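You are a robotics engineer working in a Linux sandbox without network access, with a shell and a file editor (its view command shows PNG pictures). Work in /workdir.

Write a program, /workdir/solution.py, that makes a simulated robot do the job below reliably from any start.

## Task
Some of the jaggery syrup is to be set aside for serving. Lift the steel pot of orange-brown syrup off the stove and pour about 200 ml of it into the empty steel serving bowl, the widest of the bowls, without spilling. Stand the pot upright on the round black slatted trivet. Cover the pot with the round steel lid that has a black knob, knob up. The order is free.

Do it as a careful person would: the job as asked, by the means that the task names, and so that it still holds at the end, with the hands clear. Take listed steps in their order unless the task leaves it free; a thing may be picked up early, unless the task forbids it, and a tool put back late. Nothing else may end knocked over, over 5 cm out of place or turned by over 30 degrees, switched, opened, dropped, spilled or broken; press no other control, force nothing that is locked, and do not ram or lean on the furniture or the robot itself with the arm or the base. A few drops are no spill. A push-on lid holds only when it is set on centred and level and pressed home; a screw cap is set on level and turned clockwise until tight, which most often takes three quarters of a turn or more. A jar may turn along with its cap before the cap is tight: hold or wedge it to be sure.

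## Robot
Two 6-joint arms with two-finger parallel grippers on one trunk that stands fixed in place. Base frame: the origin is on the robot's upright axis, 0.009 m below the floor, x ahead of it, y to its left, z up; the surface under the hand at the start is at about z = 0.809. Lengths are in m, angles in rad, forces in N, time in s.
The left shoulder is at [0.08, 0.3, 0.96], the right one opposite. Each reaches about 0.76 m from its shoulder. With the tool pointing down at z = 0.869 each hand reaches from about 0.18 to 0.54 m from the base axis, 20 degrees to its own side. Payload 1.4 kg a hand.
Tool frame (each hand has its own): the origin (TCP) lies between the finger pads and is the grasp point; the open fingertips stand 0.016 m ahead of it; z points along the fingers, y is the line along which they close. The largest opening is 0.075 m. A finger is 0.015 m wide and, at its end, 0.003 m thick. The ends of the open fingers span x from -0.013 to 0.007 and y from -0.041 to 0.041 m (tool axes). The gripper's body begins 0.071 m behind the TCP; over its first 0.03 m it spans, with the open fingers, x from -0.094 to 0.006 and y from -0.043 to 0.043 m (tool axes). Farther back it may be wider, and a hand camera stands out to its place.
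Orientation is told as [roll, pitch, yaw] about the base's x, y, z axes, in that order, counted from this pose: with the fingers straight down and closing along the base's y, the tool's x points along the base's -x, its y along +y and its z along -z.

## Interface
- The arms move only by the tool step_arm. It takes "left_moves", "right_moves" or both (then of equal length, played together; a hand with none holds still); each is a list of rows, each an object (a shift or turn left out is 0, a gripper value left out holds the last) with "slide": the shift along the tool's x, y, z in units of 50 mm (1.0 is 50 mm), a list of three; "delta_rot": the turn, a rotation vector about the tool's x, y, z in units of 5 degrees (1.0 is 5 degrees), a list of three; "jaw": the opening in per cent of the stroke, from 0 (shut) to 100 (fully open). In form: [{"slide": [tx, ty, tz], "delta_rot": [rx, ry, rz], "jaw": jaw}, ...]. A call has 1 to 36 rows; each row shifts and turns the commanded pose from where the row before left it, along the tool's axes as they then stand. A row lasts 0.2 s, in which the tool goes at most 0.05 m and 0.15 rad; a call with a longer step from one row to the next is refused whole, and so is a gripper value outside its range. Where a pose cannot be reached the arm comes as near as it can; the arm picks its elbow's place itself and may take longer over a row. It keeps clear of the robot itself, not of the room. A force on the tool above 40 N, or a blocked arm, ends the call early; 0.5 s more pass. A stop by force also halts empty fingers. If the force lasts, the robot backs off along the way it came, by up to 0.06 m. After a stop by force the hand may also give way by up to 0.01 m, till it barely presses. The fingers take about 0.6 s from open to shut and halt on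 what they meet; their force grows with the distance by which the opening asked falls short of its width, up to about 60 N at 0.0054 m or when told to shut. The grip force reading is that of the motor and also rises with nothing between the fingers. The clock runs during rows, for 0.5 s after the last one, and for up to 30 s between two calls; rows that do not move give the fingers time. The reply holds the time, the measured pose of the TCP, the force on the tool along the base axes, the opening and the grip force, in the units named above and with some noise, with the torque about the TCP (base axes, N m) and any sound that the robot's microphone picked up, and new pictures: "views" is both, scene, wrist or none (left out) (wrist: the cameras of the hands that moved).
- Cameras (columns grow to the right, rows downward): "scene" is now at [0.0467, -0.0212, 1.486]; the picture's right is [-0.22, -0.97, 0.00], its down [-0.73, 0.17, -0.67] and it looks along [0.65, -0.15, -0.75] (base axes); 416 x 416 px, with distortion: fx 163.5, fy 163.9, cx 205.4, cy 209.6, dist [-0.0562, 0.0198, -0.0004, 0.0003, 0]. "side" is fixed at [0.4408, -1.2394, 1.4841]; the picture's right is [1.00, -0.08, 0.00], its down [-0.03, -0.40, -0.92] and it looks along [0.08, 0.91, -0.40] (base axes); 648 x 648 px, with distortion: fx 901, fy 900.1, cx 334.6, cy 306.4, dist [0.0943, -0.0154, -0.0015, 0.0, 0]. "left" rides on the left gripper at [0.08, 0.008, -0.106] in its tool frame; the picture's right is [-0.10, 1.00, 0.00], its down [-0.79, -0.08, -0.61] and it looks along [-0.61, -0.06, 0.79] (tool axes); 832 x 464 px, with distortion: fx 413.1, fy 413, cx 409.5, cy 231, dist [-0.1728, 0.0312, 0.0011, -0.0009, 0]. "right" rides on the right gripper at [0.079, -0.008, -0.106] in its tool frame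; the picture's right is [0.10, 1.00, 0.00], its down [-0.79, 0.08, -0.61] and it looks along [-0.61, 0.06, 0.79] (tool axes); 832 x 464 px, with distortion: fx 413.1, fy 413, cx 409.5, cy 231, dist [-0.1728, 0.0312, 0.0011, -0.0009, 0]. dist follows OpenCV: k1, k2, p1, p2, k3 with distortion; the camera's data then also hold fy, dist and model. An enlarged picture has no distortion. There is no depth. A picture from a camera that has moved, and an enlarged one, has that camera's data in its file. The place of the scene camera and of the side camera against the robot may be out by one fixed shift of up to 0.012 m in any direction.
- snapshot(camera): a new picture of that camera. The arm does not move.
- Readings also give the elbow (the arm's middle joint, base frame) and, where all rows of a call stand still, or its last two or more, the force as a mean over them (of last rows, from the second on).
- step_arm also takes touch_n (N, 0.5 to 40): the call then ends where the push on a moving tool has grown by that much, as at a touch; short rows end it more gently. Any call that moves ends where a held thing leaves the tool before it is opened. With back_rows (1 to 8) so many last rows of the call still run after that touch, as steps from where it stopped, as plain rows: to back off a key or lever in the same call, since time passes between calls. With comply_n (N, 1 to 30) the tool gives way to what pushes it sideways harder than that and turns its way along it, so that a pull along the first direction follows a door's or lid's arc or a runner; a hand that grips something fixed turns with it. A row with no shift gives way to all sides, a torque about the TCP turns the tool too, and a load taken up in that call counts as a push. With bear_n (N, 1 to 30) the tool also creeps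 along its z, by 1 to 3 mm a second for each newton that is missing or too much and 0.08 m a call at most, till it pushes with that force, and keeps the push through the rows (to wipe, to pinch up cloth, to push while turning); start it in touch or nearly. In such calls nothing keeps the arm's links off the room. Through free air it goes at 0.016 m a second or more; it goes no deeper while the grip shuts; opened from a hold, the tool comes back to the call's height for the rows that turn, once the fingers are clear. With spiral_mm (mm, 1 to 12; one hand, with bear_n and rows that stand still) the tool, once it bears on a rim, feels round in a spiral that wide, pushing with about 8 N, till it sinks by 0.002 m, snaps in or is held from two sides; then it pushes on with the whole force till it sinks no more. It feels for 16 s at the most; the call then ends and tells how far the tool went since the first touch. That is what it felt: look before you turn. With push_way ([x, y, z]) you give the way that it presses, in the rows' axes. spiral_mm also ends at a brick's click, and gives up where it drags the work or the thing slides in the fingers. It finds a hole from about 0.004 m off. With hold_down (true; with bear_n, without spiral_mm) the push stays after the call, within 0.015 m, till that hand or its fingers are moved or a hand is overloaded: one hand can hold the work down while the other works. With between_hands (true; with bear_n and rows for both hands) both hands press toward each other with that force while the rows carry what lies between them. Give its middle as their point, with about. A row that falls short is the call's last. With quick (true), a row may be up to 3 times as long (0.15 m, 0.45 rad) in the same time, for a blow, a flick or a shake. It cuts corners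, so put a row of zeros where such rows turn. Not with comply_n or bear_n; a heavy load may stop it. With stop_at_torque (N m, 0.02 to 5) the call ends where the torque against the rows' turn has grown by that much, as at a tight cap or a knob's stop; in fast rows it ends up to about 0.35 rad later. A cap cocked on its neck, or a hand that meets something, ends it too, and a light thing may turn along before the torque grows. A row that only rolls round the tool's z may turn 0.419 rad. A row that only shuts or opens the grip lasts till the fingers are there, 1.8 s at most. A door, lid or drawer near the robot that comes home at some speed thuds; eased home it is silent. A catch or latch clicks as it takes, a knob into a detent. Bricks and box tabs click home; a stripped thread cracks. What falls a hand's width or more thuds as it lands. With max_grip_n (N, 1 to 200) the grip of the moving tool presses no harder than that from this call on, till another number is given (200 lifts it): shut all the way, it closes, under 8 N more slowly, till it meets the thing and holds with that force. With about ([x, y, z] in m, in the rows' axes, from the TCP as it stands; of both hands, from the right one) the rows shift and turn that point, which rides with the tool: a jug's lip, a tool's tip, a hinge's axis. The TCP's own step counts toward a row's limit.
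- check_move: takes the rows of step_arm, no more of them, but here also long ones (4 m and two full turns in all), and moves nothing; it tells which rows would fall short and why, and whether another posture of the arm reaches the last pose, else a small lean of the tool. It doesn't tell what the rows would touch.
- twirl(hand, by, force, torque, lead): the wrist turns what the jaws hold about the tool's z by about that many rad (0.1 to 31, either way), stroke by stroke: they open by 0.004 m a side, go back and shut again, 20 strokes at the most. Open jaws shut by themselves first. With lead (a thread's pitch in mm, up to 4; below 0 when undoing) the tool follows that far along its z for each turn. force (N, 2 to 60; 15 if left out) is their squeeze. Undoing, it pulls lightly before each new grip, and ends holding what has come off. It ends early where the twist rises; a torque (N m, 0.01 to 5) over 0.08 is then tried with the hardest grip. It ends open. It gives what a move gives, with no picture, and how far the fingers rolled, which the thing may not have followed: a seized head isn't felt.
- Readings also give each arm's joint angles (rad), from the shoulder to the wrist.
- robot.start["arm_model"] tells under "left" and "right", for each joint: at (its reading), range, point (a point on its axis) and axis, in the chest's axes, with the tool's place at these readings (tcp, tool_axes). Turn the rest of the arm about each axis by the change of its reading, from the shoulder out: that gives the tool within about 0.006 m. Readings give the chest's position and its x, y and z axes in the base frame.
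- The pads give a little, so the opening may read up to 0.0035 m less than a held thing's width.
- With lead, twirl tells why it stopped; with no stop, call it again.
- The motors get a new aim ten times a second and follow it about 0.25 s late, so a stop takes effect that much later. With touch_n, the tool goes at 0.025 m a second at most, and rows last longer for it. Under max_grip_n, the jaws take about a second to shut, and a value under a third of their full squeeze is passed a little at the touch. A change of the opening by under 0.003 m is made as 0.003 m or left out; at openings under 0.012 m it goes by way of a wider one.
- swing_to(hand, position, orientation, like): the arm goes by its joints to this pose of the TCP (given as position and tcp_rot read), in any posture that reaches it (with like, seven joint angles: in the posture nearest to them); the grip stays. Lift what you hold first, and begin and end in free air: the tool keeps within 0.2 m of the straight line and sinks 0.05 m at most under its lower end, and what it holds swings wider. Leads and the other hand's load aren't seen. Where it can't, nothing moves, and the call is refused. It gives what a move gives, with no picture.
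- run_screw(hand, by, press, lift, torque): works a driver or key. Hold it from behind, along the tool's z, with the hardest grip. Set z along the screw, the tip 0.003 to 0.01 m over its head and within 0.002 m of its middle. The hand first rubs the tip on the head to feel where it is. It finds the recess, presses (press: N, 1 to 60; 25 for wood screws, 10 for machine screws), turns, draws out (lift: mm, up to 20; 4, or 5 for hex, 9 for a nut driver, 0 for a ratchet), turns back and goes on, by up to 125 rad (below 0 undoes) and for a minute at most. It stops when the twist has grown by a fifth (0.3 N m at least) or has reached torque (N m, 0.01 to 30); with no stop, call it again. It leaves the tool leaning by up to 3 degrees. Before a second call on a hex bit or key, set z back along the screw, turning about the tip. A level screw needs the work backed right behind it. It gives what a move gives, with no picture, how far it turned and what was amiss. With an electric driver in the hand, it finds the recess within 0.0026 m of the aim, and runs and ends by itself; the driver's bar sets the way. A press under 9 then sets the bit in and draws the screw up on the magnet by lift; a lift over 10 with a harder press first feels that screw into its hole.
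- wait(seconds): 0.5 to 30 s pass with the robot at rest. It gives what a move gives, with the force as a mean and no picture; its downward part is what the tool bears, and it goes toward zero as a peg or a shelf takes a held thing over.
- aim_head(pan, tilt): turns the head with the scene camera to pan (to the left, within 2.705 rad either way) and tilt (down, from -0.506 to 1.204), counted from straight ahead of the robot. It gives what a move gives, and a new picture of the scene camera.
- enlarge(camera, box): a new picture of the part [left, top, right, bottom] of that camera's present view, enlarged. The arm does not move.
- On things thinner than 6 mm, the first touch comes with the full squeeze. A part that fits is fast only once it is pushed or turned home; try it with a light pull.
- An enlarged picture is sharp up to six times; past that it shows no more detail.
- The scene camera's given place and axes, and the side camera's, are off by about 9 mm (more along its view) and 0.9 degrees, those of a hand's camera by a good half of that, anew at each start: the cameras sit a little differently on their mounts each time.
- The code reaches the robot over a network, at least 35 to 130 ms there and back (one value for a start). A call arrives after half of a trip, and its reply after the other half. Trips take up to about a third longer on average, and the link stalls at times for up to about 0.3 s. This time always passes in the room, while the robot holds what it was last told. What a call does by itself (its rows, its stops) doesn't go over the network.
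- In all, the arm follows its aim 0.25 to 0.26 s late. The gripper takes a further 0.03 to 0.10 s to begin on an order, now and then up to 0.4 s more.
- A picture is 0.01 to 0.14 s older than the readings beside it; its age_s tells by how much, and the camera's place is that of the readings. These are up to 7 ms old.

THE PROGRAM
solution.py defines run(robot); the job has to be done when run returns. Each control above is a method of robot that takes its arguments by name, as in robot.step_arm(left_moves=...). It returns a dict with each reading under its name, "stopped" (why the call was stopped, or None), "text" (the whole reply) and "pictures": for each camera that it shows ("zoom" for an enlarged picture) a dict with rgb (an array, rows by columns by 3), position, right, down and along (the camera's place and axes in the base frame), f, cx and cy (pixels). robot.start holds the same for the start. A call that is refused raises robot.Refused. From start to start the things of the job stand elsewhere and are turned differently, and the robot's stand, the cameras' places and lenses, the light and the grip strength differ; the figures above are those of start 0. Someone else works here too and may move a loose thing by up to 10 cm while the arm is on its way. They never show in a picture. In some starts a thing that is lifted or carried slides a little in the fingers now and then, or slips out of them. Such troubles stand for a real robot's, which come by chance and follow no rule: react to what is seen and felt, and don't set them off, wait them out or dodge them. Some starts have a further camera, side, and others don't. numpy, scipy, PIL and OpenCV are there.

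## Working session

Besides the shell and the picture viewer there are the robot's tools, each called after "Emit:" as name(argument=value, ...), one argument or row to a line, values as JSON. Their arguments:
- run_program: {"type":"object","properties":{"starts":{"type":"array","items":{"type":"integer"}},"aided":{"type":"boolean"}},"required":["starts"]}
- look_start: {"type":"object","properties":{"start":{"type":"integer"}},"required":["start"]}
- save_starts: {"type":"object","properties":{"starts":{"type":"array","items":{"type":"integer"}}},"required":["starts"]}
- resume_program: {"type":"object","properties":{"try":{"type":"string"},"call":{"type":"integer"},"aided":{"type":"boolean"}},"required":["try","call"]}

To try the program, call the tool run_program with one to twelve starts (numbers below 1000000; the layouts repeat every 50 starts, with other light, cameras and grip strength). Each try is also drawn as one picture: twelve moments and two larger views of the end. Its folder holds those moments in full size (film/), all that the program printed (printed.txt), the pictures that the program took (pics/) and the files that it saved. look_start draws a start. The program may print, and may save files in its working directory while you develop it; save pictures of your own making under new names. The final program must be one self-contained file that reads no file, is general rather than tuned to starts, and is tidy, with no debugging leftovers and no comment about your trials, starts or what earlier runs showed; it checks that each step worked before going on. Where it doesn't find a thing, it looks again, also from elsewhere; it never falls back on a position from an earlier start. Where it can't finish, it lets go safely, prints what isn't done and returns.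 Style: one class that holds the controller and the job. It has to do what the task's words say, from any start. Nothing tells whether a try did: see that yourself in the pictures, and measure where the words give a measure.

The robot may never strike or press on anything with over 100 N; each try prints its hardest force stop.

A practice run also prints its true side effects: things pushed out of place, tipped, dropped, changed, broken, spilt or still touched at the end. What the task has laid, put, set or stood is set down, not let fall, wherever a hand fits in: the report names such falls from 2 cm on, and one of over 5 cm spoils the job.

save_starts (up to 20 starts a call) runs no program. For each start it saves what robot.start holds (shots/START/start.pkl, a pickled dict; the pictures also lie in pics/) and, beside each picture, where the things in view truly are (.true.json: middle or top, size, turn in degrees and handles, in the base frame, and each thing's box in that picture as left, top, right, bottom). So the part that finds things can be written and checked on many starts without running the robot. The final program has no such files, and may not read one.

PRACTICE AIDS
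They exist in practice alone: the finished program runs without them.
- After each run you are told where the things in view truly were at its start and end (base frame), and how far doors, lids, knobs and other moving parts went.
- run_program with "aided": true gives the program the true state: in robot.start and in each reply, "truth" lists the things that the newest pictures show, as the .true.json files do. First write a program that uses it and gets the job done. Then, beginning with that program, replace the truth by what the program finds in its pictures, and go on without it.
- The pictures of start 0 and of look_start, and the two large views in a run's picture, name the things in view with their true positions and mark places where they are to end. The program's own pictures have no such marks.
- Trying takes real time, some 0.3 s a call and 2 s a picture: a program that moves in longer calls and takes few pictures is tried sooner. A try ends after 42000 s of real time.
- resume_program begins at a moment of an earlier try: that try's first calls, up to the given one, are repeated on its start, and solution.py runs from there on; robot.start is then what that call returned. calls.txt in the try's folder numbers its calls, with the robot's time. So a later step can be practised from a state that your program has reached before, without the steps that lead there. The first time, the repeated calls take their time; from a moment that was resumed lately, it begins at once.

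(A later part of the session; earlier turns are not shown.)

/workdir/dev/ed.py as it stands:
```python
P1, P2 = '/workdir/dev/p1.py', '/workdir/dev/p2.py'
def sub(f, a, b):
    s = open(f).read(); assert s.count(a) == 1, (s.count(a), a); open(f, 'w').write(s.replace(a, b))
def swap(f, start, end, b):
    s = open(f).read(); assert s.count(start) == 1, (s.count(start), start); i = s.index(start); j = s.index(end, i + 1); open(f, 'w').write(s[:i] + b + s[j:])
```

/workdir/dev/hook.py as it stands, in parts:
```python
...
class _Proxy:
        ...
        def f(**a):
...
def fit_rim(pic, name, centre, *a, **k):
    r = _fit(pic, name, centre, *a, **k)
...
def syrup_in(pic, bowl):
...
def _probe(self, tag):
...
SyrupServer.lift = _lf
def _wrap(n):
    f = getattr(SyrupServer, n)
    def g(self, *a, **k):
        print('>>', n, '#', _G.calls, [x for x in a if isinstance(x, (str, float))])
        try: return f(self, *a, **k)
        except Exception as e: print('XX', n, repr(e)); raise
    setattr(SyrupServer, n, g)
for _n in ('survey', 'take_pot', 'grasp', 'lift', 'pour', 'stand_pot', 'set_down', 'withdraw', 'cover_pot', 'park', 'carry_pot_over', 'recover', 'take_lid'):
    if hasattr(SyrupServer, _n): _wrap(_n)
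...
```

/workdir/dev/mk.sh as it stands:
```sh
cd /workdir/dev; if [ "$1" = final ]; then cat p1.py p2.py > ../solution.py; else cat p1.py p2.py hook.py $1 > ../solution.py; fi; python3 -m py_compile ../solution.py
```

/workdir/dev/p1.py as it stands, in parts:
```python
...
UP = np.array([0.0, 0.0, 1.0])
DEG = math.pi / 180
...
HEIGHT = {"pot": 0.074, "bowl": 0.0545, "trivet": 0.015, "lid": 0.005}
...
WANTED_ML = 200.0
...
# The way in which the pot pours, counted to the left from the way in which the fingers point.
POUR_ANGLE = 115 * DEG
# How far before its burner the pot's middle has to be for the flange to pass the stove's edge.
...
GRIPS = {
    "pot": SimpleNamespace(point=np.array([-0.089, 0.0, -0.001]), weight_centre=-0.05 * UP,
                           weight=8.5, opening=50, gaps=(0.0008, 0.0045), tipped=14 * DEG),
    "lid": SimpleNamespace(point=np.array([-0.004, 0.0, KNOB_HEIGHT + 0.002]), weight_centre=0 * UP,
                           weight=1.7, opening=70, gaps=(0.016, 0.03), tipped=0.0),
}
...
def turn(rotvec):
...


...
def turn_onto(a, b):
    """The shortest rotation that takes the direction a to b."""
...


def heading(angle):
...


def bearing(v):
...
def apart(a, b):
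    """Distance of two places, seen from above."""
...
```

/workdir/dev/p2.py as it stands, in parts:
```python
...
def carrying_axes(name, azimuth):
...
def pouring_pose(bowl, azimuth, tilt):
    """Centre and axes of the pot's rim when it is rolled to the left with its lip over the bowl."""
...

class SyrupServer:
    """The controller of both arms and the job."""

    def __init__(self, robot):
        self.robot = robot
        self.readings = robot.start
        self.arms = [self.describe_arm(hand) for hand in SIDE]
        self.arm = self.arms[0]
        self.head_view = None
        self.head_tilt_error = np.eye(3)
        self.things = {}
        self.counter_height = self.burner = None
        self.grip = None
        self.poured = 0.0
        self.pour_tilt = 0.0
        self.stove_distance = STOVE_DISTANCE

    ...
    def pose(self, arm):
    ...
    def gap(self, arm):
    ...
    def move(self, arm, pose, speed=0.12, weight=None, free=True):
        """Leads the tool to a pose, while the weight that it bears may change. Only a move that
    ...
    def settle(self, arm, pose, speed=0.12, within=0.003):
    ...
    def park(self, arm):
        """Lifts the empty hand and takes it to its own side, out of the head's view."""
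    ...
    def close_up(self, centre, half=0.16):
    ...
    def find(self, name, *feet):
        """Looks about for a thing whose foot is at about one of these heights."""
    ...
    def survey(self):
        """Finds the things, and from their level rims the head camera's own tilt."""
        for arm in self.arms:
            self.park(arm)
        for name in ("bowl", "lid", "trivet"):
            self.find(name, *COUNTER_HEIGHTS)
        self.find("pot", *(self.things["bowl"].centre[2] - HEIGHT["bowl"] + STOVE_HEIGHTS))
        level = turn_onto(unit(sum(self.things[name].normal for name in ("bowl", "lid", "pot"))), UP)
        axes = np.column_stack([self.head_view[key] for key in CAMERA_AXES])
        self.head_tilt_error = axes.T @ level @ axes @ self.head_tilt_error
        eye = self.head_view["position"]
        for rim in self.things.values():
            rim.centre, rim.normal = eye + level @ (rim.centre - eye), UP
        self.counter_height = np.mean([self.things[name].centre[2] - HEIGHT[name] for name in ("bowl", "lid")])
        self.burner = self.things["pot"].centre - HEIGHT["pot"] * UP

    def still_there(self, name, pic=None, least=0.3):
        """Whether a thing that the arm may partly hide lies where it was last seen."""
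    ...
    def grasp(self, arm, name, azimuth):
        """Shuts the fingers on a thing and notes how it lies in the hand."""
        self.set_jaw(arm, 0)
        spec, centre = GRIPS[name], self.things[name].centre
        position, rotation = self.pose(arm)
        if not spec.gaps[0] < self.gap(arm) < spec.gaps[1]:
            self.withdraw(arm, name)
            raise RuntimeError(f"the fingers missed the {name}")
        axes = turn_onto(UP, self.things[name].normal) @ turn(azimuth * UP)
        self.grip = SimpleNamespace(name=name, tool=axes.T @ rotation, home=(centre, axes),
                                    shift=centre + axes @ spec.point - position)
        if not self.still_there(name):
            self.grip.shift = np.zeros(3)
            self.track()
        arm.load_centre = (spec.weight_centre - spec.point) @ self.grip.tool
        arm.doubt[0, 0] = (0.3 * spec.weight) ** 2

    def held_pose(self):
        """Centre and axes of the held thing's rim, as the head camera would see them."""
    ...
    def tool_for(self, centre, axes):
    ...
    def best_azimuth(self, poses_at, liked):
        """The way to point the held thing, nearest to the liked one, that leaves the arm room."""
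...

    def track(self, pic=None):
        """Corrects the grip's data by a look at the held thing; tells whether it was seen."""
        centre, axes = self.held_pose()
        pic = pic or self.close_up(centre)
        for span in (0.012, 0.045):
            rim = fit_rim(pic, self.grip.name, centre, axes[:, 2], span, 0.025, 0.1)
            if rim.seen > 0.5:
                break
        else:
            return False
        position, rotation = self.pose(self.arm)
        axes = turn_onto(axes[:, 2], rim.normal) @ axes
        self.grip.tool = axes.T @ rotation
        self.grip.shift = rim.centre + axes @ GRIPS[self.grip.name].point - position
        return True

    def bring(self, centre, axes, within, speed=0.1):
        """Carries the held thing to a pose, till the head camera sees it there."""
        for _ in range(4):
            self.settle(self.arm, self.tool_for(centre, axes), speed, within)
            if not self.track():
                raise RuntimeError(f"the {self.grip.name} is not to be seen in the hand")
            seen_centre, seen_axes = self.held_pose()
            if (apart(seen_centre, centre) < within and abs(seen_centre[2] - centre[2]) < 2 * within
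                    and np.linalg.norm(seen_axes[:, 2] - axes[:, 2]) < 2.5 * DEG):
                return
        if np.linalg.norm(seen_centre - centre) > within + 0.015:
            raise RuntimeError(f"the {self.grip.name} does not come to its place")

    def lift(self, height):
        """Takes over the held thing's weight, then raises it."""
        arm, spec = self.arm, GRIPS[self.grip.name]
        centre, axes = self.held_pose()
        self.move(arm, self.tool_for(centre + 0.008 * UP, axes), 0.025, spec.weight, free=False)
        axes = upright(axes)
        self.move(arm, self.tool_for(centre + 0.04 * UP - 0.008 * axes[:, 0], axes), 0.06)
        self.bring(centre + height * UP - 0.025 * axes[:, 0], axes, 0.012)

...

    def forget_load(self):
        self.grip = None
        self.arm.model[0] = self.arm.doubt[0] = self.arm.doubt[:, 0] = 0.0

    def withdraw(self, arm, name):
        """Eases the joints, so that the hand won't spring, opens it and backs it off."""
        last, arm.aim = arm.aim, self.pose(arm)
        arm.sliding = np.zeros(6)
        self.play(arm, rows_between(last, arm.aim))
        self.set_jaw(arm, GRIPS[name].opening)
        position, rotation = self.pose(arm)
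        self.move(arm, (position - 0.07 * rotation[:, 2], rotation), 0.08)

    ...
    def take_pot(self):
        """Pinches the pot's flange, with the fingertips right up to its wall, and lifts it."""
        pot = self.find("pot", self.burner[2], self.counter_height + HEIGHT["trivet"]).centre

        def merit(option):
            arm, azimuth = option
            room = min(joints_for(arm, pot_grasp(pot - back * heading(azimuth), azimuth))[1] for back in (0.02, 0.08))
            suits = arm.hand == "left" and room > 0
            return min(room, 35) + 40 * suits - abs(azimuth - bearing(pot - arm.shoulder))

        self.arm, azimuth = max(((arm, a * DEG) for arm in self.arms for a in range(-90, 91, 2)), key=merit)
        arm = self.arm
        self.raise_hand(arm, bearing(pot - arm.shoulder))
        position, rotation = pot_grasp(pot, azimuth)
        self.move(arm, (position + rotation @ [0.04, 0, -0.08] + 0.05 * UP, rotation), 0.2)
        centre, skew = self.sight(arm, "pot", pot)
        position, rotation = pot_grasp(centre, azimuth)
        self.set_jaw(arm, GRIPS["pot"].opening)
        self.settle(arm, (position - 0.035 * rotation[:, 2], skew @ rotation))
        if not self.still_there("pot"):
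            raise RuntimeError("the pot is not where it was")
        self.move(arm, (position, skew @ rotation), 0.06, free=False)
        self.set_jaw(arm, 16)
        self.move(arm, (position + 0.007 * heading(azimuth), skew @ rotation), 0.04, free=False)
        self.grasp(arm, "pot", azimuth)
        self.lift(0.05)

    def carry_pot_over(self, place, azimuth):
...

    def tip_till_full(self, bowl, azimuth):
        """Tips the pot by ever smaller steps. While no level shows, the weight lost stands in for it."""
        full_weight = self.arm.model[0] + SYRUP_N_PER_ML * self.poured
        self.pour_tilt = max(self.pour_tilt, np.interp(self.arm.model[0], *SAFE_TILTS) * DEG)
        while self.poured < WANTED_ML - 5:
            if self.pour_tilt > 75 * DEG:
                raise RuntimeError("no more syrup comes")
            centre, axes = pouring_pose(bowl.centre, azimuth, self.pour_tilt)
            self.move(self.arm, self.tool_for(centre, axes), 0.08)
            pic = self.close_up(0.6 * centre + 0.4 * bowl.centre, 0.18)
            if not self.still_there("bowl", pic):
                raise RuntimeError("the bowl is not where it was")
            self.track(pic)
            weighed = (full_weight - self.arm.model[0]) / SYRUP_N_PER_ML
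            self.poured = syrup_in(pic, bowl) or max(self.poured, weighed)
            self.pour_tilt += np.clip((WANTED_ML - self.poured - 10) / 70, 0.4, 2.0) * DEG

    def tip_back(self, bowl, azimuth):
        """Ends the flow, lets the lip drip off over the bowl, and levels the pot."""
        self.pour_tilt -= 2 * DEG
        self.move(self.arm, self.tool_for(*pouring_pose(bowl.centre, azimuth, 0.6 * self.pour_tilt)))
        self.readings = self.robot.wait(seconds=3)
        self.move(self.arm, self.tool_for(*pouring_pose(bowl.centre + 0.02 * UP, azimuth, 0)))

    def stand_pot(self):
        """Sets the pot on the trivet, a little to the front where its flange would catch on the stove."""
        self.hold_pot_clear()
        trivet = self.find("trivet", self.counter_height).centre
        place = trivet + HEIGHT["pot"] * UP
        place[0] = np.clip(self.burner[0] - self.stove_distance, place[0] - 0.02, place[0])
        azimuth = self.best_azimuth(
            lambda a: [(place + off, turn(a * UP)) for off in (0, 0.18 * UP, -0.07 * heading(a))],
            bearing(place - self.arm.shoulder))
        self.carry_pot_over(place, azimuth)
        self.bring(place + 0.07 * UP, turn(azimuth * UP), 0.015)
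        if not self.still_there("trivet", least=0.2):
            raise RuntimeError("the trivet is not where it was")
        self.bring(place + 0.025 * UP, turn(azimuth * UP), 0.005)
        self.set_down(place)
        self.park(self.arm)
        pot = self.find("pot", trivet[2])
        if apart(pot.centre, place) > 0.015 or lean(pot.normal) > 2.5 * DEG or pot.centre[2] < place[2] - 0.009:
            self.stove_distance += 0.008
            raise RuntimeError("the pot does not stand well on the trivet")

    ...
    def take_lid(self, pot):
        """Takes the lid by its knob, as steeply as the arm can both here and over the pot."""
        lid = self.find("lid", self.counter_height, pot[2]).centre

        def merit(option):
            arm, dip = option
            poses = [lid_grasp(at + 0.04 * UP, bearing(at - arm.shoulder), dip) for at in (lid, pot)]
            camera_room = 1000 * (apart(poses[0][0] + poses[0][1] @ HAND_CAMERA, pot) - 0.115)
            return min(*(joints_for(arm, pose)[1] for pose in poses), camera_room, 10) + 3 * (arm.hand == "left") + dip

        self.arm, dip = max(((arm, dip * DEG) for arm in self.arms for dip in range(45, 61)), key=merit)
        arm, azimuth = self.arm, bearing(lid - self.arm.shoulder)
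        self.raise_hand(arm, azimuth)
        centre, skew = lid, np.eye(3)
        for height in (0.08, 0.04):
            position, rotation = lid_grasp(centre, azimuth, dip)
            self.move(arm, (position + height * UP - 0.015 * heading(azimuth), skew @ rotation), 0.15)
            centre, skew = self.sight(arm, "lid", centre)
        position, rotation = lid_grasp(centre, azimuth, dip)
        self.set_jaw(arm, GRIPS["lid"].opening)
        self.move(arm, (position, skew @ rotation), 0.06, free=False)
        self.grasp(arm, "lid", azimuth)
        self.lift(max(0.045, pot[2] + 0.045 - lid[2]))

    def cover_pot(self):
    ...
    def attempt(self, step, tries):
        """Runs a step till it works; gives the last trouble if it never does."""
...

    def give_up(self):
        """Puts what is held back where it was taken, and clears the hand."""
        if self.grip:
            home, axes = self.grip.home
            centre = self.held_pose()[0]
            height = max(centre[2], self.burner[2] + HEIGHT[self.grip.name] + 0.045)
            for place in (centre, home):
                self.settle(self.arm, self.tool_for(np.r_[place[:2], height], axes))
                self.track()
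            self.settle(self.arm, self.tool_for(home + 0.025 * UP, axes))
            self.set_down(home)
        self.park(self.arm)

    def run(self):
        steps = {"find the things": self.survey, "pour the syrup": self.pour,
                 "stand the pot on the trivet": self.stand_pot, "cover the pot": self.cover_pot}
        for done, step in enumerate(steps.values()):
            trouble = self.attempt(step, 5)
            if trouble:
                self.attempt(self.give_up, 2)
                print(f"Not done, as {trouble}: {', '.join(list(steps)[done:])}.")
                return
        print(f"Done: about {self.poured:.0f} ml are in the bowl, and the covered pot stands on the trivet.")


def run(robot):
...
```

```bash
cd /workdir/dev && python3 - <<'E'
from ed import *
sub(P1, 'POUR_ANGLE = 115 * DEG', 'POUR_ANGLE = 112 * DEG')
sub(P2, '''        self.counter_height = self.burner = None
''', '''        self.counter_height = self.burner = self.lid_place = None
''')
sub(P2, '''        self.burner = self.things["pot"].centre - HEIGHT["pot"] * UP
''', '''        self.burner = self.things["pot"].centre - HEIGHT["pot"] * UP
        self.lid_place = self.things["lid"].centre
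''')
sub(P2, 'home=(centre, axes),', 'home=(centre, azimuth),')
swap(P2, '    def track(self, pic=None):', '    def bring(', '''    def track(self, pic=None):
        """Corrects the grip's data by a look at the held thing; tells whether it was seen."""
        centre, axes = self.held_pose()
        point = GRIPS[self.grip.name].point
        pic = pic or self.close_up(centre)
        for span, droop in ((0.012, 0.0), (0.045, 0.0), (0.025, 0.2), (0.025, 0.4), (0.025, -0.2)):
            guess = axes @ turn([0, droop, 0])
            rim = fit_rim(pic, self.grip.name, centre + (axes - guess) @ point, guess[:, 2], span, 0.025, 0.1)
            if rim.seen > 0.5:
                break
        else:
            return False
        position, rotation = self.pose(self.arm)
        axes = turn_onto(axes[:, 2], rim.normal) @ axes
        self.grip.tool = axes.T @ rotation
        self.grip.shift = rim.centre + axes @ point - position
        return True

    def hold_is_poor(self):
        return self.gap(self.arm) > GRIPS[self.grip.name].gaps[1]

''')
swap(P2, '    def lift(self, height):', '    def forget_load(', '''    def lift(self, first, last):
        """Takes over the held thing's weight, then brings it by way of one offset to another."""
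        name = self.grip.name
        centre, axes = self.held_pose()
        self.move(self.arm, self.tool_for(centre + 0.006 * UP, axes), 0.03, GRIPS[name].weight, free=False)
        axes = carrying_axes(name, bearing(axes[:, 0]))
        self.move(self.arm, self.tool_for(centre + first, axes), 0.08)
        self.bring(centre + last, axes, 0.012)

    def carry_over(self, place, azimuth):
        """Carries the held thing higher than the stove and all that lies on the counter."""
        name = self.grip.name
        centre, axes = self.held_pose()
        height = self.burner[2] + HEIGHT[name] + 0.055
        if centre[2] < height - 0.02:
            self.move(self.arm, self.tool_for(np.r_[centre[:2], height], carrying_axes(name, bearing(axes[:, 0]))))
        self.settle(self.arm, self.tool_for(np.r_[place[:2], height], carrying_axes(name, azimuth)), 0.14, 0.015)
        self.track()

    def set_down(self, centre):
        """Lowers the held thing till its support bears it, and lets go."""
        arm, name = self.arm, self.grip.name
        axes = turn(bearing(self.held_pose()[1][:, 0]) * UP)
        self.move(arm, self.tool_for(centre + 0.002 * UP, axes), 0.04, free=False)
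        self.move(arm, self.tool_for(centre - 0.004 * UP, axes), 0.02, 0.0, free=False)
        self.forget_load()
        self.withdraw(arm, name)

    def put_back(self):
        """Sets what is held where it was taken, and clears the hand."""
        if self.grip:
            home, azimuth = self.grip.home
            self.carry_over(home, azimuth)
            self.settle(self.arm, self.tool_for(home + 0.025 * UP, turn(azimuth * UP)))
            self.track()
            self.set_down(home)
        self.park(self.arm)

''')
sub(P2, '(position - 0.07 * rotation[:, 2], rotation), 0.08)', '(position - 0.05 * rotation[:, 2], rotation), 0.08)')
sub(P2, '''for back in (0.02, 0.08))
            suits = arm.hand == "left" and room > 0
            return min(room, 35) + 40 * suits - abs(azimuth - bearing(pot - arm.shoulder))
''', '''for back in (0, 0.07))
            suits = arm.hand == "left" and room > -10
            return min(room, 22) + 40 * suits - 5 * abs(azimuth - bearing(pot - arm.shoulder))
''')
swap(P2, '        self.lift(0.05)\n', '    def tip_till_full(', '''        self.lift(0.035 * UP - 0.02 * heading(azimuth), 0.055 * UP - 0.045 * heading(azimuth))

    def hold_pot_clear(self):
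        """Has the pot well in hand before the stove, where it hides neither bowl nor trivet."""
        if self.grip is None:
            self.take_pot()
        if self.hold_is_poor():
            self.put_back()
            raise RuntimeError("the pot slid in the fingers")
        azimuth = bearing(self.burner - self.arm.shoulder)
        self.carry_over(self.burner - 0.13 * heading(azimuth), azimuth)

    def pour(self):
        """Pours, and tops up till a clear look at the bowl shows enough."""
        for _ in range(4):
            self.hold_pot_clear()
            if not self.still_there("bowl", least=0.6):
                self.find("bowl", self.counter_height)
            bowl = self.things["bowl"]
            self.poured = syrup_in(self.close_up(bowl.centre, 0.11), bowl) or self.poured
            if self.poured > 0.92 * WANTED_ML:
                return
            azimuth = self.best_azimuth(
                lambda a: [ready_pose(bowl.centre, a)] + [pouring_pose(bowl.centre, a, t * DEG) for t in (25, 45)],
                bearing(bowl.centre - self.head_view["position"]) - 18 * DEG)
            ready = ready_pose(bowl.centre, azimuth)
            self.carry_over(ready[0], azimuth)
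            self.bring(*ready, 0.012)
            try:
                self.tip_till_full(bowl, azimuth)
            finally:
                if self.grip:
                    self.tip_back(bowl, azimuth)
        raise RuntimeError("the bowl does not fill")

''')
sub(P2, '''                raise RuntimeError("no more syrup comes")
''', '''                raise RuntimeError("no more syrup comes")
            if self.hold_is_poor():
                raise RuntimeError("the pot slid in the fingers")
''')
sub(P2, '''        self.move(self.arm, self.tool_for(*pouring_pose(bowl.centre + 0.02 * UP, azimuth, 0)))
''', '''        self.move(self.arm, self.tool_for(*ready_pose(bowl.centre, azimuth)))
''')
sub(P2, 'and levels the pot."""', 'and rights the pot."""')
sub(P2, '0.6 * self.pour_tilt', '0.68 * self.pour_tilt')
sub(P2, '''

class SyrupServer:''', '''

def ready_pose(bowl, azimuth):
    """The pot as it is carried, beside the bowl and a little higher than when it pours."""
    return pouring_pose(bowl, azimuth, 25 * DEG)[0] + 0.015 * UP, carrying_axes("pot", azimuth)


class SyrupServer:''')
swap(P2, '        place[0] = np.clip(', '        self.set_down(place)', '''        place[0] = np.clip(self.burner[0] - self.stove_distance, place[0] - 0.025, place[0])
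        azimuth = self.best_azimuth(
            lambda a: [(place + 0.18 * UP, carrying_axes("pot", a)), (place - 0.03 * heading(a), turn(a * UP))],
            bearing(place - self.arm.shoulder) + 0.2)
        self.carry_over(place, azimuth)
        if not self.still_there("trivet", least=0.2):
            raise RuntimeError("the trivet is not where it was")
        self.bring(place + 0.03 * UP, turn(azimuth * UP), 0.005)
''')
sub(P2, '''        self.lift(max(0.045, pot[2] + 0.045 - lid[2]))
''', '''        lid = self.held_pose()[0]
        out = (self.lid_place - lid) * [0.8, 0.8, 0] * (apart(lid, self.lid_place) < 0.12)
        self.lift(out + 0.012 * UP, out + max(0.045, pot[2] + 0.045 - lid[2]) * UP - 0.02 * heading(azimuth))
''')
sub(P2, '''as steeply as the arm can both here and over the pot."""''', '''as steeply as the arm can both here and over the pot. If it was
        shifted, it may lie under something, and is first drawn back toward its free place."""''')
swap(P2, '    def give_up(self):', '    def run(self):', '')
sub(P2, 'self.attempt(self.give_up, 2)', 'self.attempt(self.put_back, 2)')
H = '/workdir/dev/hook.py'
sub(H, "'carry_pot_over', 'recover'", "'carry_over', 'put_back', 'tip_back'")
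sub(H, '''def _wrap(n):''', '''_track = SyrupServer.track
def _tr(self, pic=None):
    ok = _track(self, pic)
    if self.grip.name == 'pot' and pic is None: _probe(self, 'track')
    return ok
SyrupServer.track = _tr
def _wrap(n):''')
E
grep -n 'upright\|carry_pot' p2.py; cat > names.py <<'E'
import ast, builtins, sys, symtable
src = open('/workdir/solution.py').read(); top = symtable.symtable(src, 's', 'exec'); G = {s.get_name() for s in top.get_symbols() if s.is_assigned() or s.is_imported()}; used = set()
def walk(t):
    for s in t.get_symbols():
        if s.is_global() and s.is_referenced():
            used.add(s.get_name())
            if s.get_name() not in G and not hasattr(builtins, s.get_name()): print('undefined', s.get_name(), t.get_name())
    for c in t.get_children(): walk(c)
walk(top); print('unused', {g for g in G - used if g[0] != '_'})
T = ast.parse(src); A = [n for n in ast.walk(T) if isinstance(n, ast.Attribute) and getattr(n.value, 'id', '') == 'self']
D = {n.attr for n in A if isinstance(n.ctx, ast.Store)} | {f.name for c in T.body if isinstance(c, ast.ClassDef) for f in c.body if isinstance(f, ast.FunctionDef)}
L = {n.attr for n in A if isinstance(n.ctx, ast.Load)}; print('missing attrs', L - D, 'unused attrs', D - L)
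E
sh mk.sh; python3 names.py; grep -h -A1 '>> carry_pot_over' ../runs/011_start{3,4,5}/log.txt | grep float64 | cut -c1-70; nproc
```

```text
unused {'run'}
missing attrs set() unused attrs {'__init__', 'run', '__getattr__'}
>> carry_pot_over # 39 [np.float64(-0.6632251157578453)]
>> carry_pot_over # 57 [np.float64(-0.20943951023931956)]
>> carry_pot_over # 40 [np.float64(-0.7330382858376184)]
>> carry_pot_over # 58 [np.float64(-0.06981317007977318)]
>> carry_pot_over # 39 [np.float64(-0.8028514559173916)]
>> carry_pot_over # 57 [np.float64(-0.06981317007977318)]
2
```

Emit:
run_program(
  starts=[2,7,8,9,13,17,20,23],
  aided=true,
)

```text
start 2: the program ran to its end; ended at 190 s after 137 calls; force stops 0; side effects: none; picture: runs/020_start2/film.png
truly, at the start (base frame, m): steel pot middle [0.781, 0.081, 0.987], turned -87.0 degrees; steel serving bowl middle [0.441, -0.152, 0.832], turned -23.0 degrees; trivet middle [0.545, 0.074, 0.812], turned -144.0 degrees; steel pot lid middle [0.48, 0.284, 0.818], turned -87.0 degrees; right burner knob middle [0.654, -0.317, 0.86], turned to 0.0 degrees (shut 0.0, open 170.0); wire strainer middle [0.604, 0.434, 0.829], turned -84.0 degrees; rear burner knob middle [0.644, -0.152, 0.86], turned to 0.0 degrees (shut 0.0, open 170.0); pot tongs middle [0.711, 0.344, 0.81], turned -79.0 degrees; tongs arm middle [0.73, 0.333, 0.812], turned to 9.0 degrees (shut 0.0, open 32.0); left burner knob middle [0.635, 0.012, 0.86], turned to 0.0 degrees (shut 0.0, open 170.0); pan support middle [0.806, -0.368, 0.929], turned -87.0 degrees; burner head middle [0.806, -0.368, 0.922], turned -87.0 degrees; pressure cooker middle [0.786, -0.429, 1.008], turned -109.0 degrees; burner head middle [0.781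, 0.081, 0.922], turned -87.0 degrees; pan support middle [0.782, 0.079, 0.929], turned -87.0 degrees; small steel bowl middle [0.805, 0.468, 0.824], turned -87.0 degrees
truly, at the end (base frame, m): steel pot middle [0.535, 0.073, 0.857], turned -59.0 degrees; steel serving bowl middle [0.441, -0.152, 0.832], turned -23.0 degrees; trivet middle [0.545, 0.074, 0.812], turned -144.0 degrees; steel pot lid middle [0.534, 0.072, 0.904], turned -110.0 degrees
truly, parts that move: right burner knob turns from 0 (shut) to 170 (open) degrees: 0 at the start, 0 to 0 on the way, 0 at the end; rear burner knob turns from 0 (shut) to 170 (open) degrees: 0 at the start, 0 to 0 on the way, 0 at the end; tongs arm turns from 0 (shut) to 32 (open) degrees: 9 at the start, 9 to 9 on the way, 9 at the end; left burner knob turns from 0 (shut) to 170 (open) degrees: 0 at the start, 0 to 0 on the way, 0 at the end; left vessel cupboard door turns from 0 (shut) to 108 (open) degrees: 0 at the start, 0 to 0 on the way, 0 at the end
Done: about 205 ml are in the bowl, and the covered pot stands on the trivet.

start 7: the program ran to its end; ended at 191 s after 144 calls; force stops 0; side effects: none; picture: runs/020_start7/film.png
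truly, at the start (base frame, m): steel pot middle [0.749, 0.021, 0.975], turned -86.0 degrees; steel serving bowl middle [0.506, -0.223, 0.82], turned 76.0 degrees; trivet middle [0.491, 0.004, 0.8], turned -86.0 degrees; steel pot lid middle [0.348, 0.174, 0.806], turned -175.0 degrees; wire strainer middle [0.569, 0.372, 0.817], turned -83.0 degrees; rear burner knob middle [0.616, -0.213, 0.848], turned to 0.0 degrees (shut 0.0, open 170.0); right burner knob middle [0.627, -0.378, 0.848], turned to 0.0 degrees (shut 0.0, open 170.0); pot tongs middle [0.676, 0.284, 0.798], turned -78.0 degrees; tongs arm middle [0.696, 0.273, 0.8], turned to 9.0 degrees (shut 0.0, open 32.0); left burner knob middle [0.604, -0.049, 0.848], turned to 0.0 degrees (shut 0.0, open 170.0); small steel bowl middle [0.706, 0.524, 0.812], turned -86.0 degrees; small steel bowl middle [0.769, 0.408, 0.812], turned -86.0 degrees; pan support middle [0.78, -0.428, 0.917], turned -86.0 degrees; pressure cooker middle [0.76, -0.488, 0.996], turned -108.0 degrees; burner head middle [0.749, 0.021, 0.91], turned -86.0 degrees; pan support middle [0.751, 0.019, 0.917], turned -86.0 degrees
truly, at the end (base frame, m): steel pot middle [0.492, 0.003, 0.845], turned -74.0 degrees; steel serving bowl middle [0.506, -0.223, 0.82], turned 76.0 degrees; trivet middle [0.491, 0.004, 0.8], turned -86.0 degrees; steel pot lid middle [0.492, 0.002, 0.891], turned 174.0 degrees
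truly, parts that move: rear burner knob turns from 0 (shut) to 170 (open) degrees: 0 at the start, 0 to 0 on the way, 0 at the end; right burner knob turns from 0 (shut) to 170 (open) degrees: 0 at the start, 0 to 0 on the way, 0 at the end; tongs arm turns from 0 (shut) to 32 (open) degrees: 9 at the start, 9 to 9 on the way, 9 at the end; left burner knob turns from 0 (shut) to 170 (open) degrees: 0 at the start, 0 to 0 on the way, 0 at the end; left vessel cupboard door turns from 0 (shut) to 108 (open) degrees: 0 at the start, 0 to 0 on the way, 0 at the end
Done: about 214 ml are in the bowl, and the covered pot stands on the trivet.

start 8: the program ran to its end; ended at 191 s after 144 calls; force stops 0; side effects: none; picture: runs/020_start8/film.png
truly, at the start (base frame, m): steel pot middle [0.748, -0.098, 0.986], turned -91.0 degrees; steel serving bowl middle [0.418, -0.386, 0.831], turned 110.0 degrees; trivet middle [0.459, -0.092, 0.812], turned 62.0 degrees; steel pot lid middle [0.389, 0.189, 0.817], turned -22.0 degrees; rear burner knob middle [0.596, -0.32, 0.859], turned to 0.0 degrees (shut 0.0, open 170.0); wire strainer middle [0.597, 0.267, 0.828], turned -88.0 degrees; left burner knob middle [0.598, -0.155, 0.859], turned to 0.0 degrees (shut 0.0, open 170.0); right burner knob middle [0.593, -0.485, 0.859], turned to 0.0 degrees (shut 0.0, open 170.0); pot tongs middle [0.697, 0.17, 0.809], turned -83.0 degrees; tongs arm middle [0.716, 0.158, 0.811], turned to 9.0 degrees (shut 0.0, open 32.0); small steel bowl middle [0.747, 0.408, 0.823], turned -91.0 degrees; burner head middle [0.748, -0.098, 0.922], turned -91.0 degrees; pan support middle [0.75, -0.1, 0.928], turned -91.0 degrees; small steel bowl middle [0.8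, 0.287, 0.823], turned -91.0 degrees; pan support middle [0.742, -0.548, 0.928], turned -91.0 degrees; steel plate middle [0.66, 0.639, 0.814], turned -91.0 degrees
truly, at the end (base frame, m): steel pot middle [0.459, -0.093, 0.856], turned -137.0 degrees; steel serving bowl middle [0.418, -0.386, 0.831], turned 110.0 degrees; trivet middle [0.459, -0.092, 0.812], turned 62.0 degrees; steel pot lid middle [0.458, -0.093, 0.903], turned -48.0 degrees
truly, parts that move: rear burner knob turns from 0 (shut) to 170 (open) degrees: 0 at the start, 0 to 0 on the way, 0 at the end; left burner knob turns from 0 (shut) to 170 (open) degrees: 0 at the start, 0 to 0 on the way, 0 at the end; right burner knob turns from 0 (shut) to 170 (open) degrees: 0 at the start, 0 to 0 on the way, 0 at the end; tongs arm turns from 0 (shut) to 32 (open) degrees: 9 at the start, 9 to 9 on the way, 9 at the end; left vessel cupboard door turns from 0 (shut) to 108 (open) degrees: 0 at the start, 0 to 0 on the way, 0 at the end
Done: about 205 ml are in the bowl, and the covered pot stands on the trivet.

start 9: the program ran to its end; ended at 187 s after 142 calls; force stops 0; side effects: none; picture: runs/020_start9/film.png
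truly, at the start (base frame, m): steel pot middle [0.769, -0.045, 0.984], turned -96.0 degrees; steel serving bowl middle [0.44, -0.184, 0.829], turned 102.0 degrees; trivet middle [0.421, 0.014, 0.81], turned 180.0 degrees; steel pot lid middle [0.436, 0.307, 0.815], turned -166.0 degrees; rear burner knob middle [0.597, -0.254, 0.857], turned to 0.0 degrees (shut 0.0, open 170.0); wire strainer middle [0.651, 0.331, 0.826], turned -93.0 degrees; left burner knob middle [0.614, -0.09, 0.857], turned to 0.0 degrees (shut 0.0, open 170.0); pot tongs middle [0.741, 0.226, 0.807], turned -88.0 degrees; pan support middle [0.723, -0.493, 0.926], turned -96.0 degrees; burner head middle [0.723, -0.493, 0.919], turned -96.0 degrees; tongs arm middle [0.759, 0.212, 0.809], turned to 9.0 degrees (shut 0.0, open 32.0); pressure cooker middle [0.693, -0.549, 1.005], turned -118.0 degrees
truly, at the end (base frame, m): steel pot middle [0.422, 0.012, 0.854], turned -72.0 degrees; steel serving bowl middle [0.44, -0.184, 0.829], turned 102.0 degrees; trivet middle [0.421, 0.014, 0.81], turned 180.0 degrees; steel pot lid middle [0.422, 0.012, 0.901], turned 153.0 degrees
truly, parts that move: rear burner knob turns from 0 (shut) to 170 (open) degrees: 0 at the start, 0 to 0 on the way, 0 at the end; left burner knob turns from 0 (shut) to 170 (open) degrees: 0 at the start, 0 to 0 on the way, 0 at the end; tongs arm turns from 0 (shut) to 32 (open) degrees: 9 at the start, 9 to 9 on the way, 9 at the end; right burner knob turns from 0 (shut) to 170 (open) degrees: 0 at the start, 0 to 0 on the way, 0 at the end; left vessel cupboard door turns from 0 (shut) to 108 (open) degrees: 0 at the start, 0 to 0 on the way, 0 at the end
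Done: about 220 ml are in the bowl, and the covered pot stands on the trivet.

start 13: the program ran to its end; ended at 195 s after 140 calls; force stops 0; side effects: none; picture: runs/020_start13/film.png
truly, at the start (base frame, m): steel pot middle [0.73, 0.09, 0.986], turned -86.0 degrees; steel serving bowl middle [0.388, -0.201, 0.832], turned 113.0 degrees; trivet middle [0.414, 0.075, 0.812], turned 140.0 degrees; steel pot lid middle [0.381, 0.359, 0.818], turned -95.0 degrees; right burner knob middle [0.606, -0.309, 0.859], turned to 0.0 degrees (shut 0.0, open 170.0); wire strainer middle [0.552, 0.442, 0.829], turned -83.0 degrees; rear burner knob middle [0.595, -0.144, 0.859], turned to 0.0 degrees (shut 0.0, open 170.0); pot tongs middle [0.659, 0.353, 0.81], turned -78.0 degrees; tongs arm middle [0.679, 0.342, 0.812], turned to 9.0 degrees (shut 0.0, open 32.0); left burner knob middle [0.585, 0.021, 0.859], turned to 0.0 degrees (shut 0.0, open 170.0); pan support middle [0.758, -0.359, 0.929], turned -86.0 degrees; burner head middle [0.758, -0.359, 0.922], turned -86.0 degrees; pressure cooker middle [0.738, -0.419, 1.007], turned -108.0 degrees; burner head middle [0.73, 0.09, 0.922], turned -86.0 degrees; pan support middle [0.732, 0.088, 0.929], turned -86.0 degrees; small steel bowl middle [0.752, 0.477, 0.824], turned -86.0 degrees
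truly, at the end (base frame, m): steel pot middle [0.415, 0.075, 0.857], turned -70.0 degrees; steel serving bowl middle [0.388, -0.201, 0.832], turned 113.0 degrees; trivet middle [0.414, 0.075, 0.812], turned 140.0 degrees; steel pot lid middle [0.417, 0.074, 0.903], turned -136.0 degrees
truly, parts that move: right burner knob turns from 0 (shut) to 170 (open) degrees: 0 at the start, 0 to 0 on the way, 0 at the end; rear burner knob turns from 0 (shut) to 170 (open) degrees: 0 at the start, 0 to 0 on the way, 0 at the end; tongs arm turns from 0 (shut) to 32 (open) degrees: 9 at the start, 9 to 9 on the way, 9 at the end; left burner knob turns from 0 (shut) to 170 (open) degrees: 0 at the start, 0 to 0 on the way, 0 at the end; left vessel cupboard door turns from 0 (shut) to 108 (open) degrees: 0 at the start, 0 to 0 on the way, 0 at the end
Done: about 214 ml are in the bowl, and the covered pot stands on the trivet.

start 17: the program ran to its end; ended at 200 s after 142 calls; force stops 0; side effects: none; picture: runs/020_start17/film.png
truly, at the start (base frame, m): steel pot middle [0.735, -0.042, 0.992], turned -96.0 degrees; steel serving bowl middle [0.369, -0.249, 0.837], turned 7.0 degrees; trivet middle [0.362, 0.001, 0.818], turned -172.0 degrees; steel pot lid middle [0.359, 0.26, 0.823], turned -114.0 degrees; rear burner knob middle [0.562, -0.249, 0.865], turned to 0.0 degrees (shut 0.0, open 170.0); right burner knob middle [0.544, -0.413, 0.865], turned to 0.0 degrees (shut 0.0, open 170.0); wire strainer middle [0.62, 0.335, 0.834], turned -93.0 degrees; left burner knob middle [0.58, -0.085, 0.865], turned to 0.0 degrees (shut 0.0, open 170.0); pot tongs middle [0.71, 0.229, 0.815], turned -88.0 degrees; tongs arm middle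 [0.727, 0.215, 0.817], turned to 9.0 degrees (shut 0.0, open 32.0); pan support middle [0.686, -0.489, 0.934], turned -96.0 degrees; pressure cooker middle [0.656, -0.545, 1.013], turned -118.0 degrees; pan support middle [0.815, -0.278, 0.934], turned -96.0 degrees; burner head middle [0.816, -0.277, 0.927], turned -96.0 degrees; small steel bowl middle [0.782, 0.461, 0.829], turned -96.0 degrees; burner head middle [0.735, -0.042, 0.927], turned -96.0 degrees
truly, at the end (base frame, m): steel pot middle [0.363, -0.007, 0.862], turned -92.0 degrees; steel serving bowl middle [0.369, -0.249, 0.837], turned 7.0 degrees; trivet middle [0.362, 0.001, 0.818], turned -172.0 degrees; steel pot lid middle [0.366, -0.01, 0.909], turned -151.0 degrees
truly, parts that move: rear burner knob turns from 0 (shut) to 170 (open) degrees: 0 at the start, 0 to 0 on the way, 0 at the end; right burner knob turns from 0 (shut) to 170 (open) degrees: 0 at the start, 0 to 0 on the way, 0 at the end; left burner knob turns from 0 (shut) to 170 (open) degrees: 0 at the start, 0 to 0 on the way, 0 at the end; tongs arm turns from 0 (shut) to 32 (open) degrees: 9 at the start, 9 to 9 on the way, 9 at the end; left vessel cupboard door turns from 0 (shut) to 108 (open) degrees: 0 at the start, 0 to 0 on the way, 0 at the end
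Done: about 218 ml are in the bowl, and the covered pot stands on the trivet.

start 20: the program ran to its end; ended at 293 s after 180 calls; force stops 0; side effects: none; picture: runs/020_start20/film.png
truly, at the start (base frame, m): steel pot middle [0.671, -0.012, 0.973], turned -90.0 degrees; steel serving bowl middle [0.378, -0.229, 0.818], turned 147.0 degrees; trivet middle [0.311, -0.012, 0.798], turned -19.0 degrees; steel pot lid middle [0.382, 0.208, 0.804], turned -90.0 degrees; rear burner knob middle [0.521, -0.237, 0.846], turned to 0.0 degrees (shut 0.0, open 170.0); wire strainer middle [0.515, 0.35, 0.815], turned -87.0 degrees; right burner knob middle [0.521, -0.402, 0.846], turned to 0.0 degrees (shut 0.0, open 170.0); pot tongs middle [0.616, 0.255, 0.796], turned -82.0 degrees; tongs arm middle [0.635, 0.243, 0.798], turned to 9.0 degrees (shut 0.0, open 32.0); left burner knob middle [0.522, -0.072, 0.846], turned to 0.0 degrees (shut 0.0, open 170.0); pan support middle [0.671, -0.462, 0.915], turned -90.0 degrees; burner head middle [0.671, -0.462, 0.908], turned -90.0 degrees; small steel bowl middle [0.717, 0.373, 0.81], turned -90.0 degrees; small steel bowl middle [0.662, 0.493, 0.81], turned -90.0 degrees; pressure cooker middle [0.647, -0.521, 0.994], turned -112.0 degrees; pan support middle [0.776, -0.238, 0.915], turned -90.0 degrees
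truly, at the end (base frame, m): steel pot middle [0.239, -0.046, 0.843], turned -96.0 degrees; steel serving bowl middle [0.378, -0.229, 0.818], turned 147.0 degrees; trivet middle [0.297, -0.031, 0.798], turned -23.0 degrees; steel pot lid middle [0.308, 0.155, 0.804], turned -148.0 degrees; rear burner knob middle [0.521, -0.237, 0.846], turned to 0.0 degrees (shut 0.0, open 170.0); left burner knob middle [0.522, -0.072, 0.846], turned to 0.0 degrees (shut 0.0, open 170.0)
truly, parts that move: rear burner knob turns from 0 (shut) to 170 (open) degrees: 0 at the start, 0 to 0 on the way, 0 at the end; right burner knob turns from 0 (shut) to 170 (open) degrees: 0 at the start, 0 to 0 on the way, 0 at the end; tongs arm turns from 0 (shut) to 32 (open) degrees: 9 at the start, 9 to 9 on the way, 9 at the end; left burner knob turns from 0 (shut) to 170 (open) degrees: 0 at the start, 0 to 0 on the way, 0 at the end
XX take_pot RuntimeError('the fingers missed the pot')
XX stand_pot RuntimeError('the fingers missed the pot')
   !! 172 step_arm None ["left hand out of reach, approached as far as the arm can: row 1 (row 1: the arm would meet the robot's body; short by 0.007 m and 0.035 rad)"]
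   !! 178 step_arm None ["left hand out of reach, approached as far as the arm can: row 8 (row 8: the arm would meet the robot's body; short by 0.01 m and 0.017 rad)"]
   !! 179 step_arm None ["left hand out of reach, approached as far as the arm can: row 1 (row 1: the arm would meet the robot's body; short by 0.022 m and 0.105 rad)"]
XX take_pot error("OpenCV(4.12.0) /io/opencv/modules/imgproc/src/smooth.dispatch.cpp:293: error: (-215:Assertion failed) ksize.width > 0 && ksize.width % 2 == 1 && ksize.height > 0 && ksize.height % 2 == 1 in function 'createGaussianKernels'\n")
XX stand_pot error("OpenCV(4.12.0) /io/opencv/modules/imgproc/src/smooth.dispatch.cpp:293: error: (-215:Assertion failed) ksize.width > 0 && ksize.width % 2 == 1 && ksize.height > 0 && ksize.height % 2 == 1 in function 'createGaussianKernels'\n")
Traceback (most recent call last):

start 23: the program ran to its end; ended at 273 s after 191 calls; force stops 0; side effects: none; picture: runs/020_start23/film.png
truly, at the start (base frame, m): steel pot middle [0.747, 0.076, 0.975], turned -84.0 degrees; steel serving bowl middle [0.466, -0.202, 0.82], turned -95.0 degrees; trivet middle [0.342, 0.07, 0.801], turned 131.0 degrees; steel pot lid middle [0.355, 0.36, 0.806], turned -40.0 degrees; wire strainer middle [0.551, 0.419, 0.817], turned -81.0 degrees; right burner knob middle [0.642, -0.328, 0.848], turned to 0.0 degrees (shut 0.0, open 170.0); rear burner knob middle [0.624, -0.164, 0.848], turned to 0.0 degrees (shut 0.0, open 170.0); pot tongs middle [0.663, 0.335, 0.798], turned -76.0 degrees; tongs arm middle [0.683, 0.326, 0.8], turned to 9.0 degrees (shut 0.0, open 32.0); left burner knob middle [0.605, 0.0, 0.848], turned to 0.0 degrees (shut 0.0, open 170.0); small steel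 bowl middle [0.75, 0.464, 0.812], turned -84.0 degrees; small steel bowl middle [0.682, 0.577, 0.812], turned -84.0 degrees; pan support middle [0.797, -0.371, 0.917], turned -84.0 degrees; burner head middle [0.747, 0.076, 0.91], turned -84.0 degrees; pan support middle [0.749, 0.074, 0.917], turned -84.0 degrees; pressure cooker middle [0.78, -0.432, 0.996], turned -106.0 degrees
truly, at the end (base frame, m): steel pot middle [0.342, 0.078, 0.845], turned -84.0 degrees; steel serving bowl middle [0.466, -0.202, 0.82], turned -95.0 degrees; trivet middle [0.342, 0.07, 0.801], turned 131.0 degrees; steel pot lid middle [0.34, 0.077, 0.892], turned -90.0 degrees
truly, parts that move: right burner knob turns from 0 (shut) to 170 (open) degrees: 0 at the start, 0 to 0 on the way, 0 at the end; rear burner knob turns from 0 (shut) to 170 (open) degrees: 0 at the start, 0 to 0 on the way, 0 at the end; tongs arm turns from 0 (shut) to 32 (open) degrees: 9 at the start, 9 to 9 on the way, 9 at the end; left burner knob turns from 0 (shut) to 170 (open) degrees: 0 at the start, 0 to 0 on the way, 0 at the end; left vessel cupboard door turns from 0 (shut) to 108 (open) degrees: 0 at the start, 0 to 0 on the way, 0 at the end
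   !! 114 step_arm None ["left hand out of reach, approached as far as the arm can: row 10 (row 10: the arm would meet the robot's body; short by 0.004 m and 0.017 rad)"]
   !! 119 step_arm None ["left hand out of reach, approached as far as the arm can: row 4 (row 4: the arm would meet the robot's body; short by 0.021 m and 0.017 rad)"]
XX cover_pot RuntimeError('the lid is not to be seen in the hand')
XX cover_pot RuntimeError('the lid is not to be seen in the hand')
XX cover_pot RuntimeError('the lid is not to be seen in the hand')
Done: about 212 ml are in the bowl, and the covered pot stands on the trivet.
```

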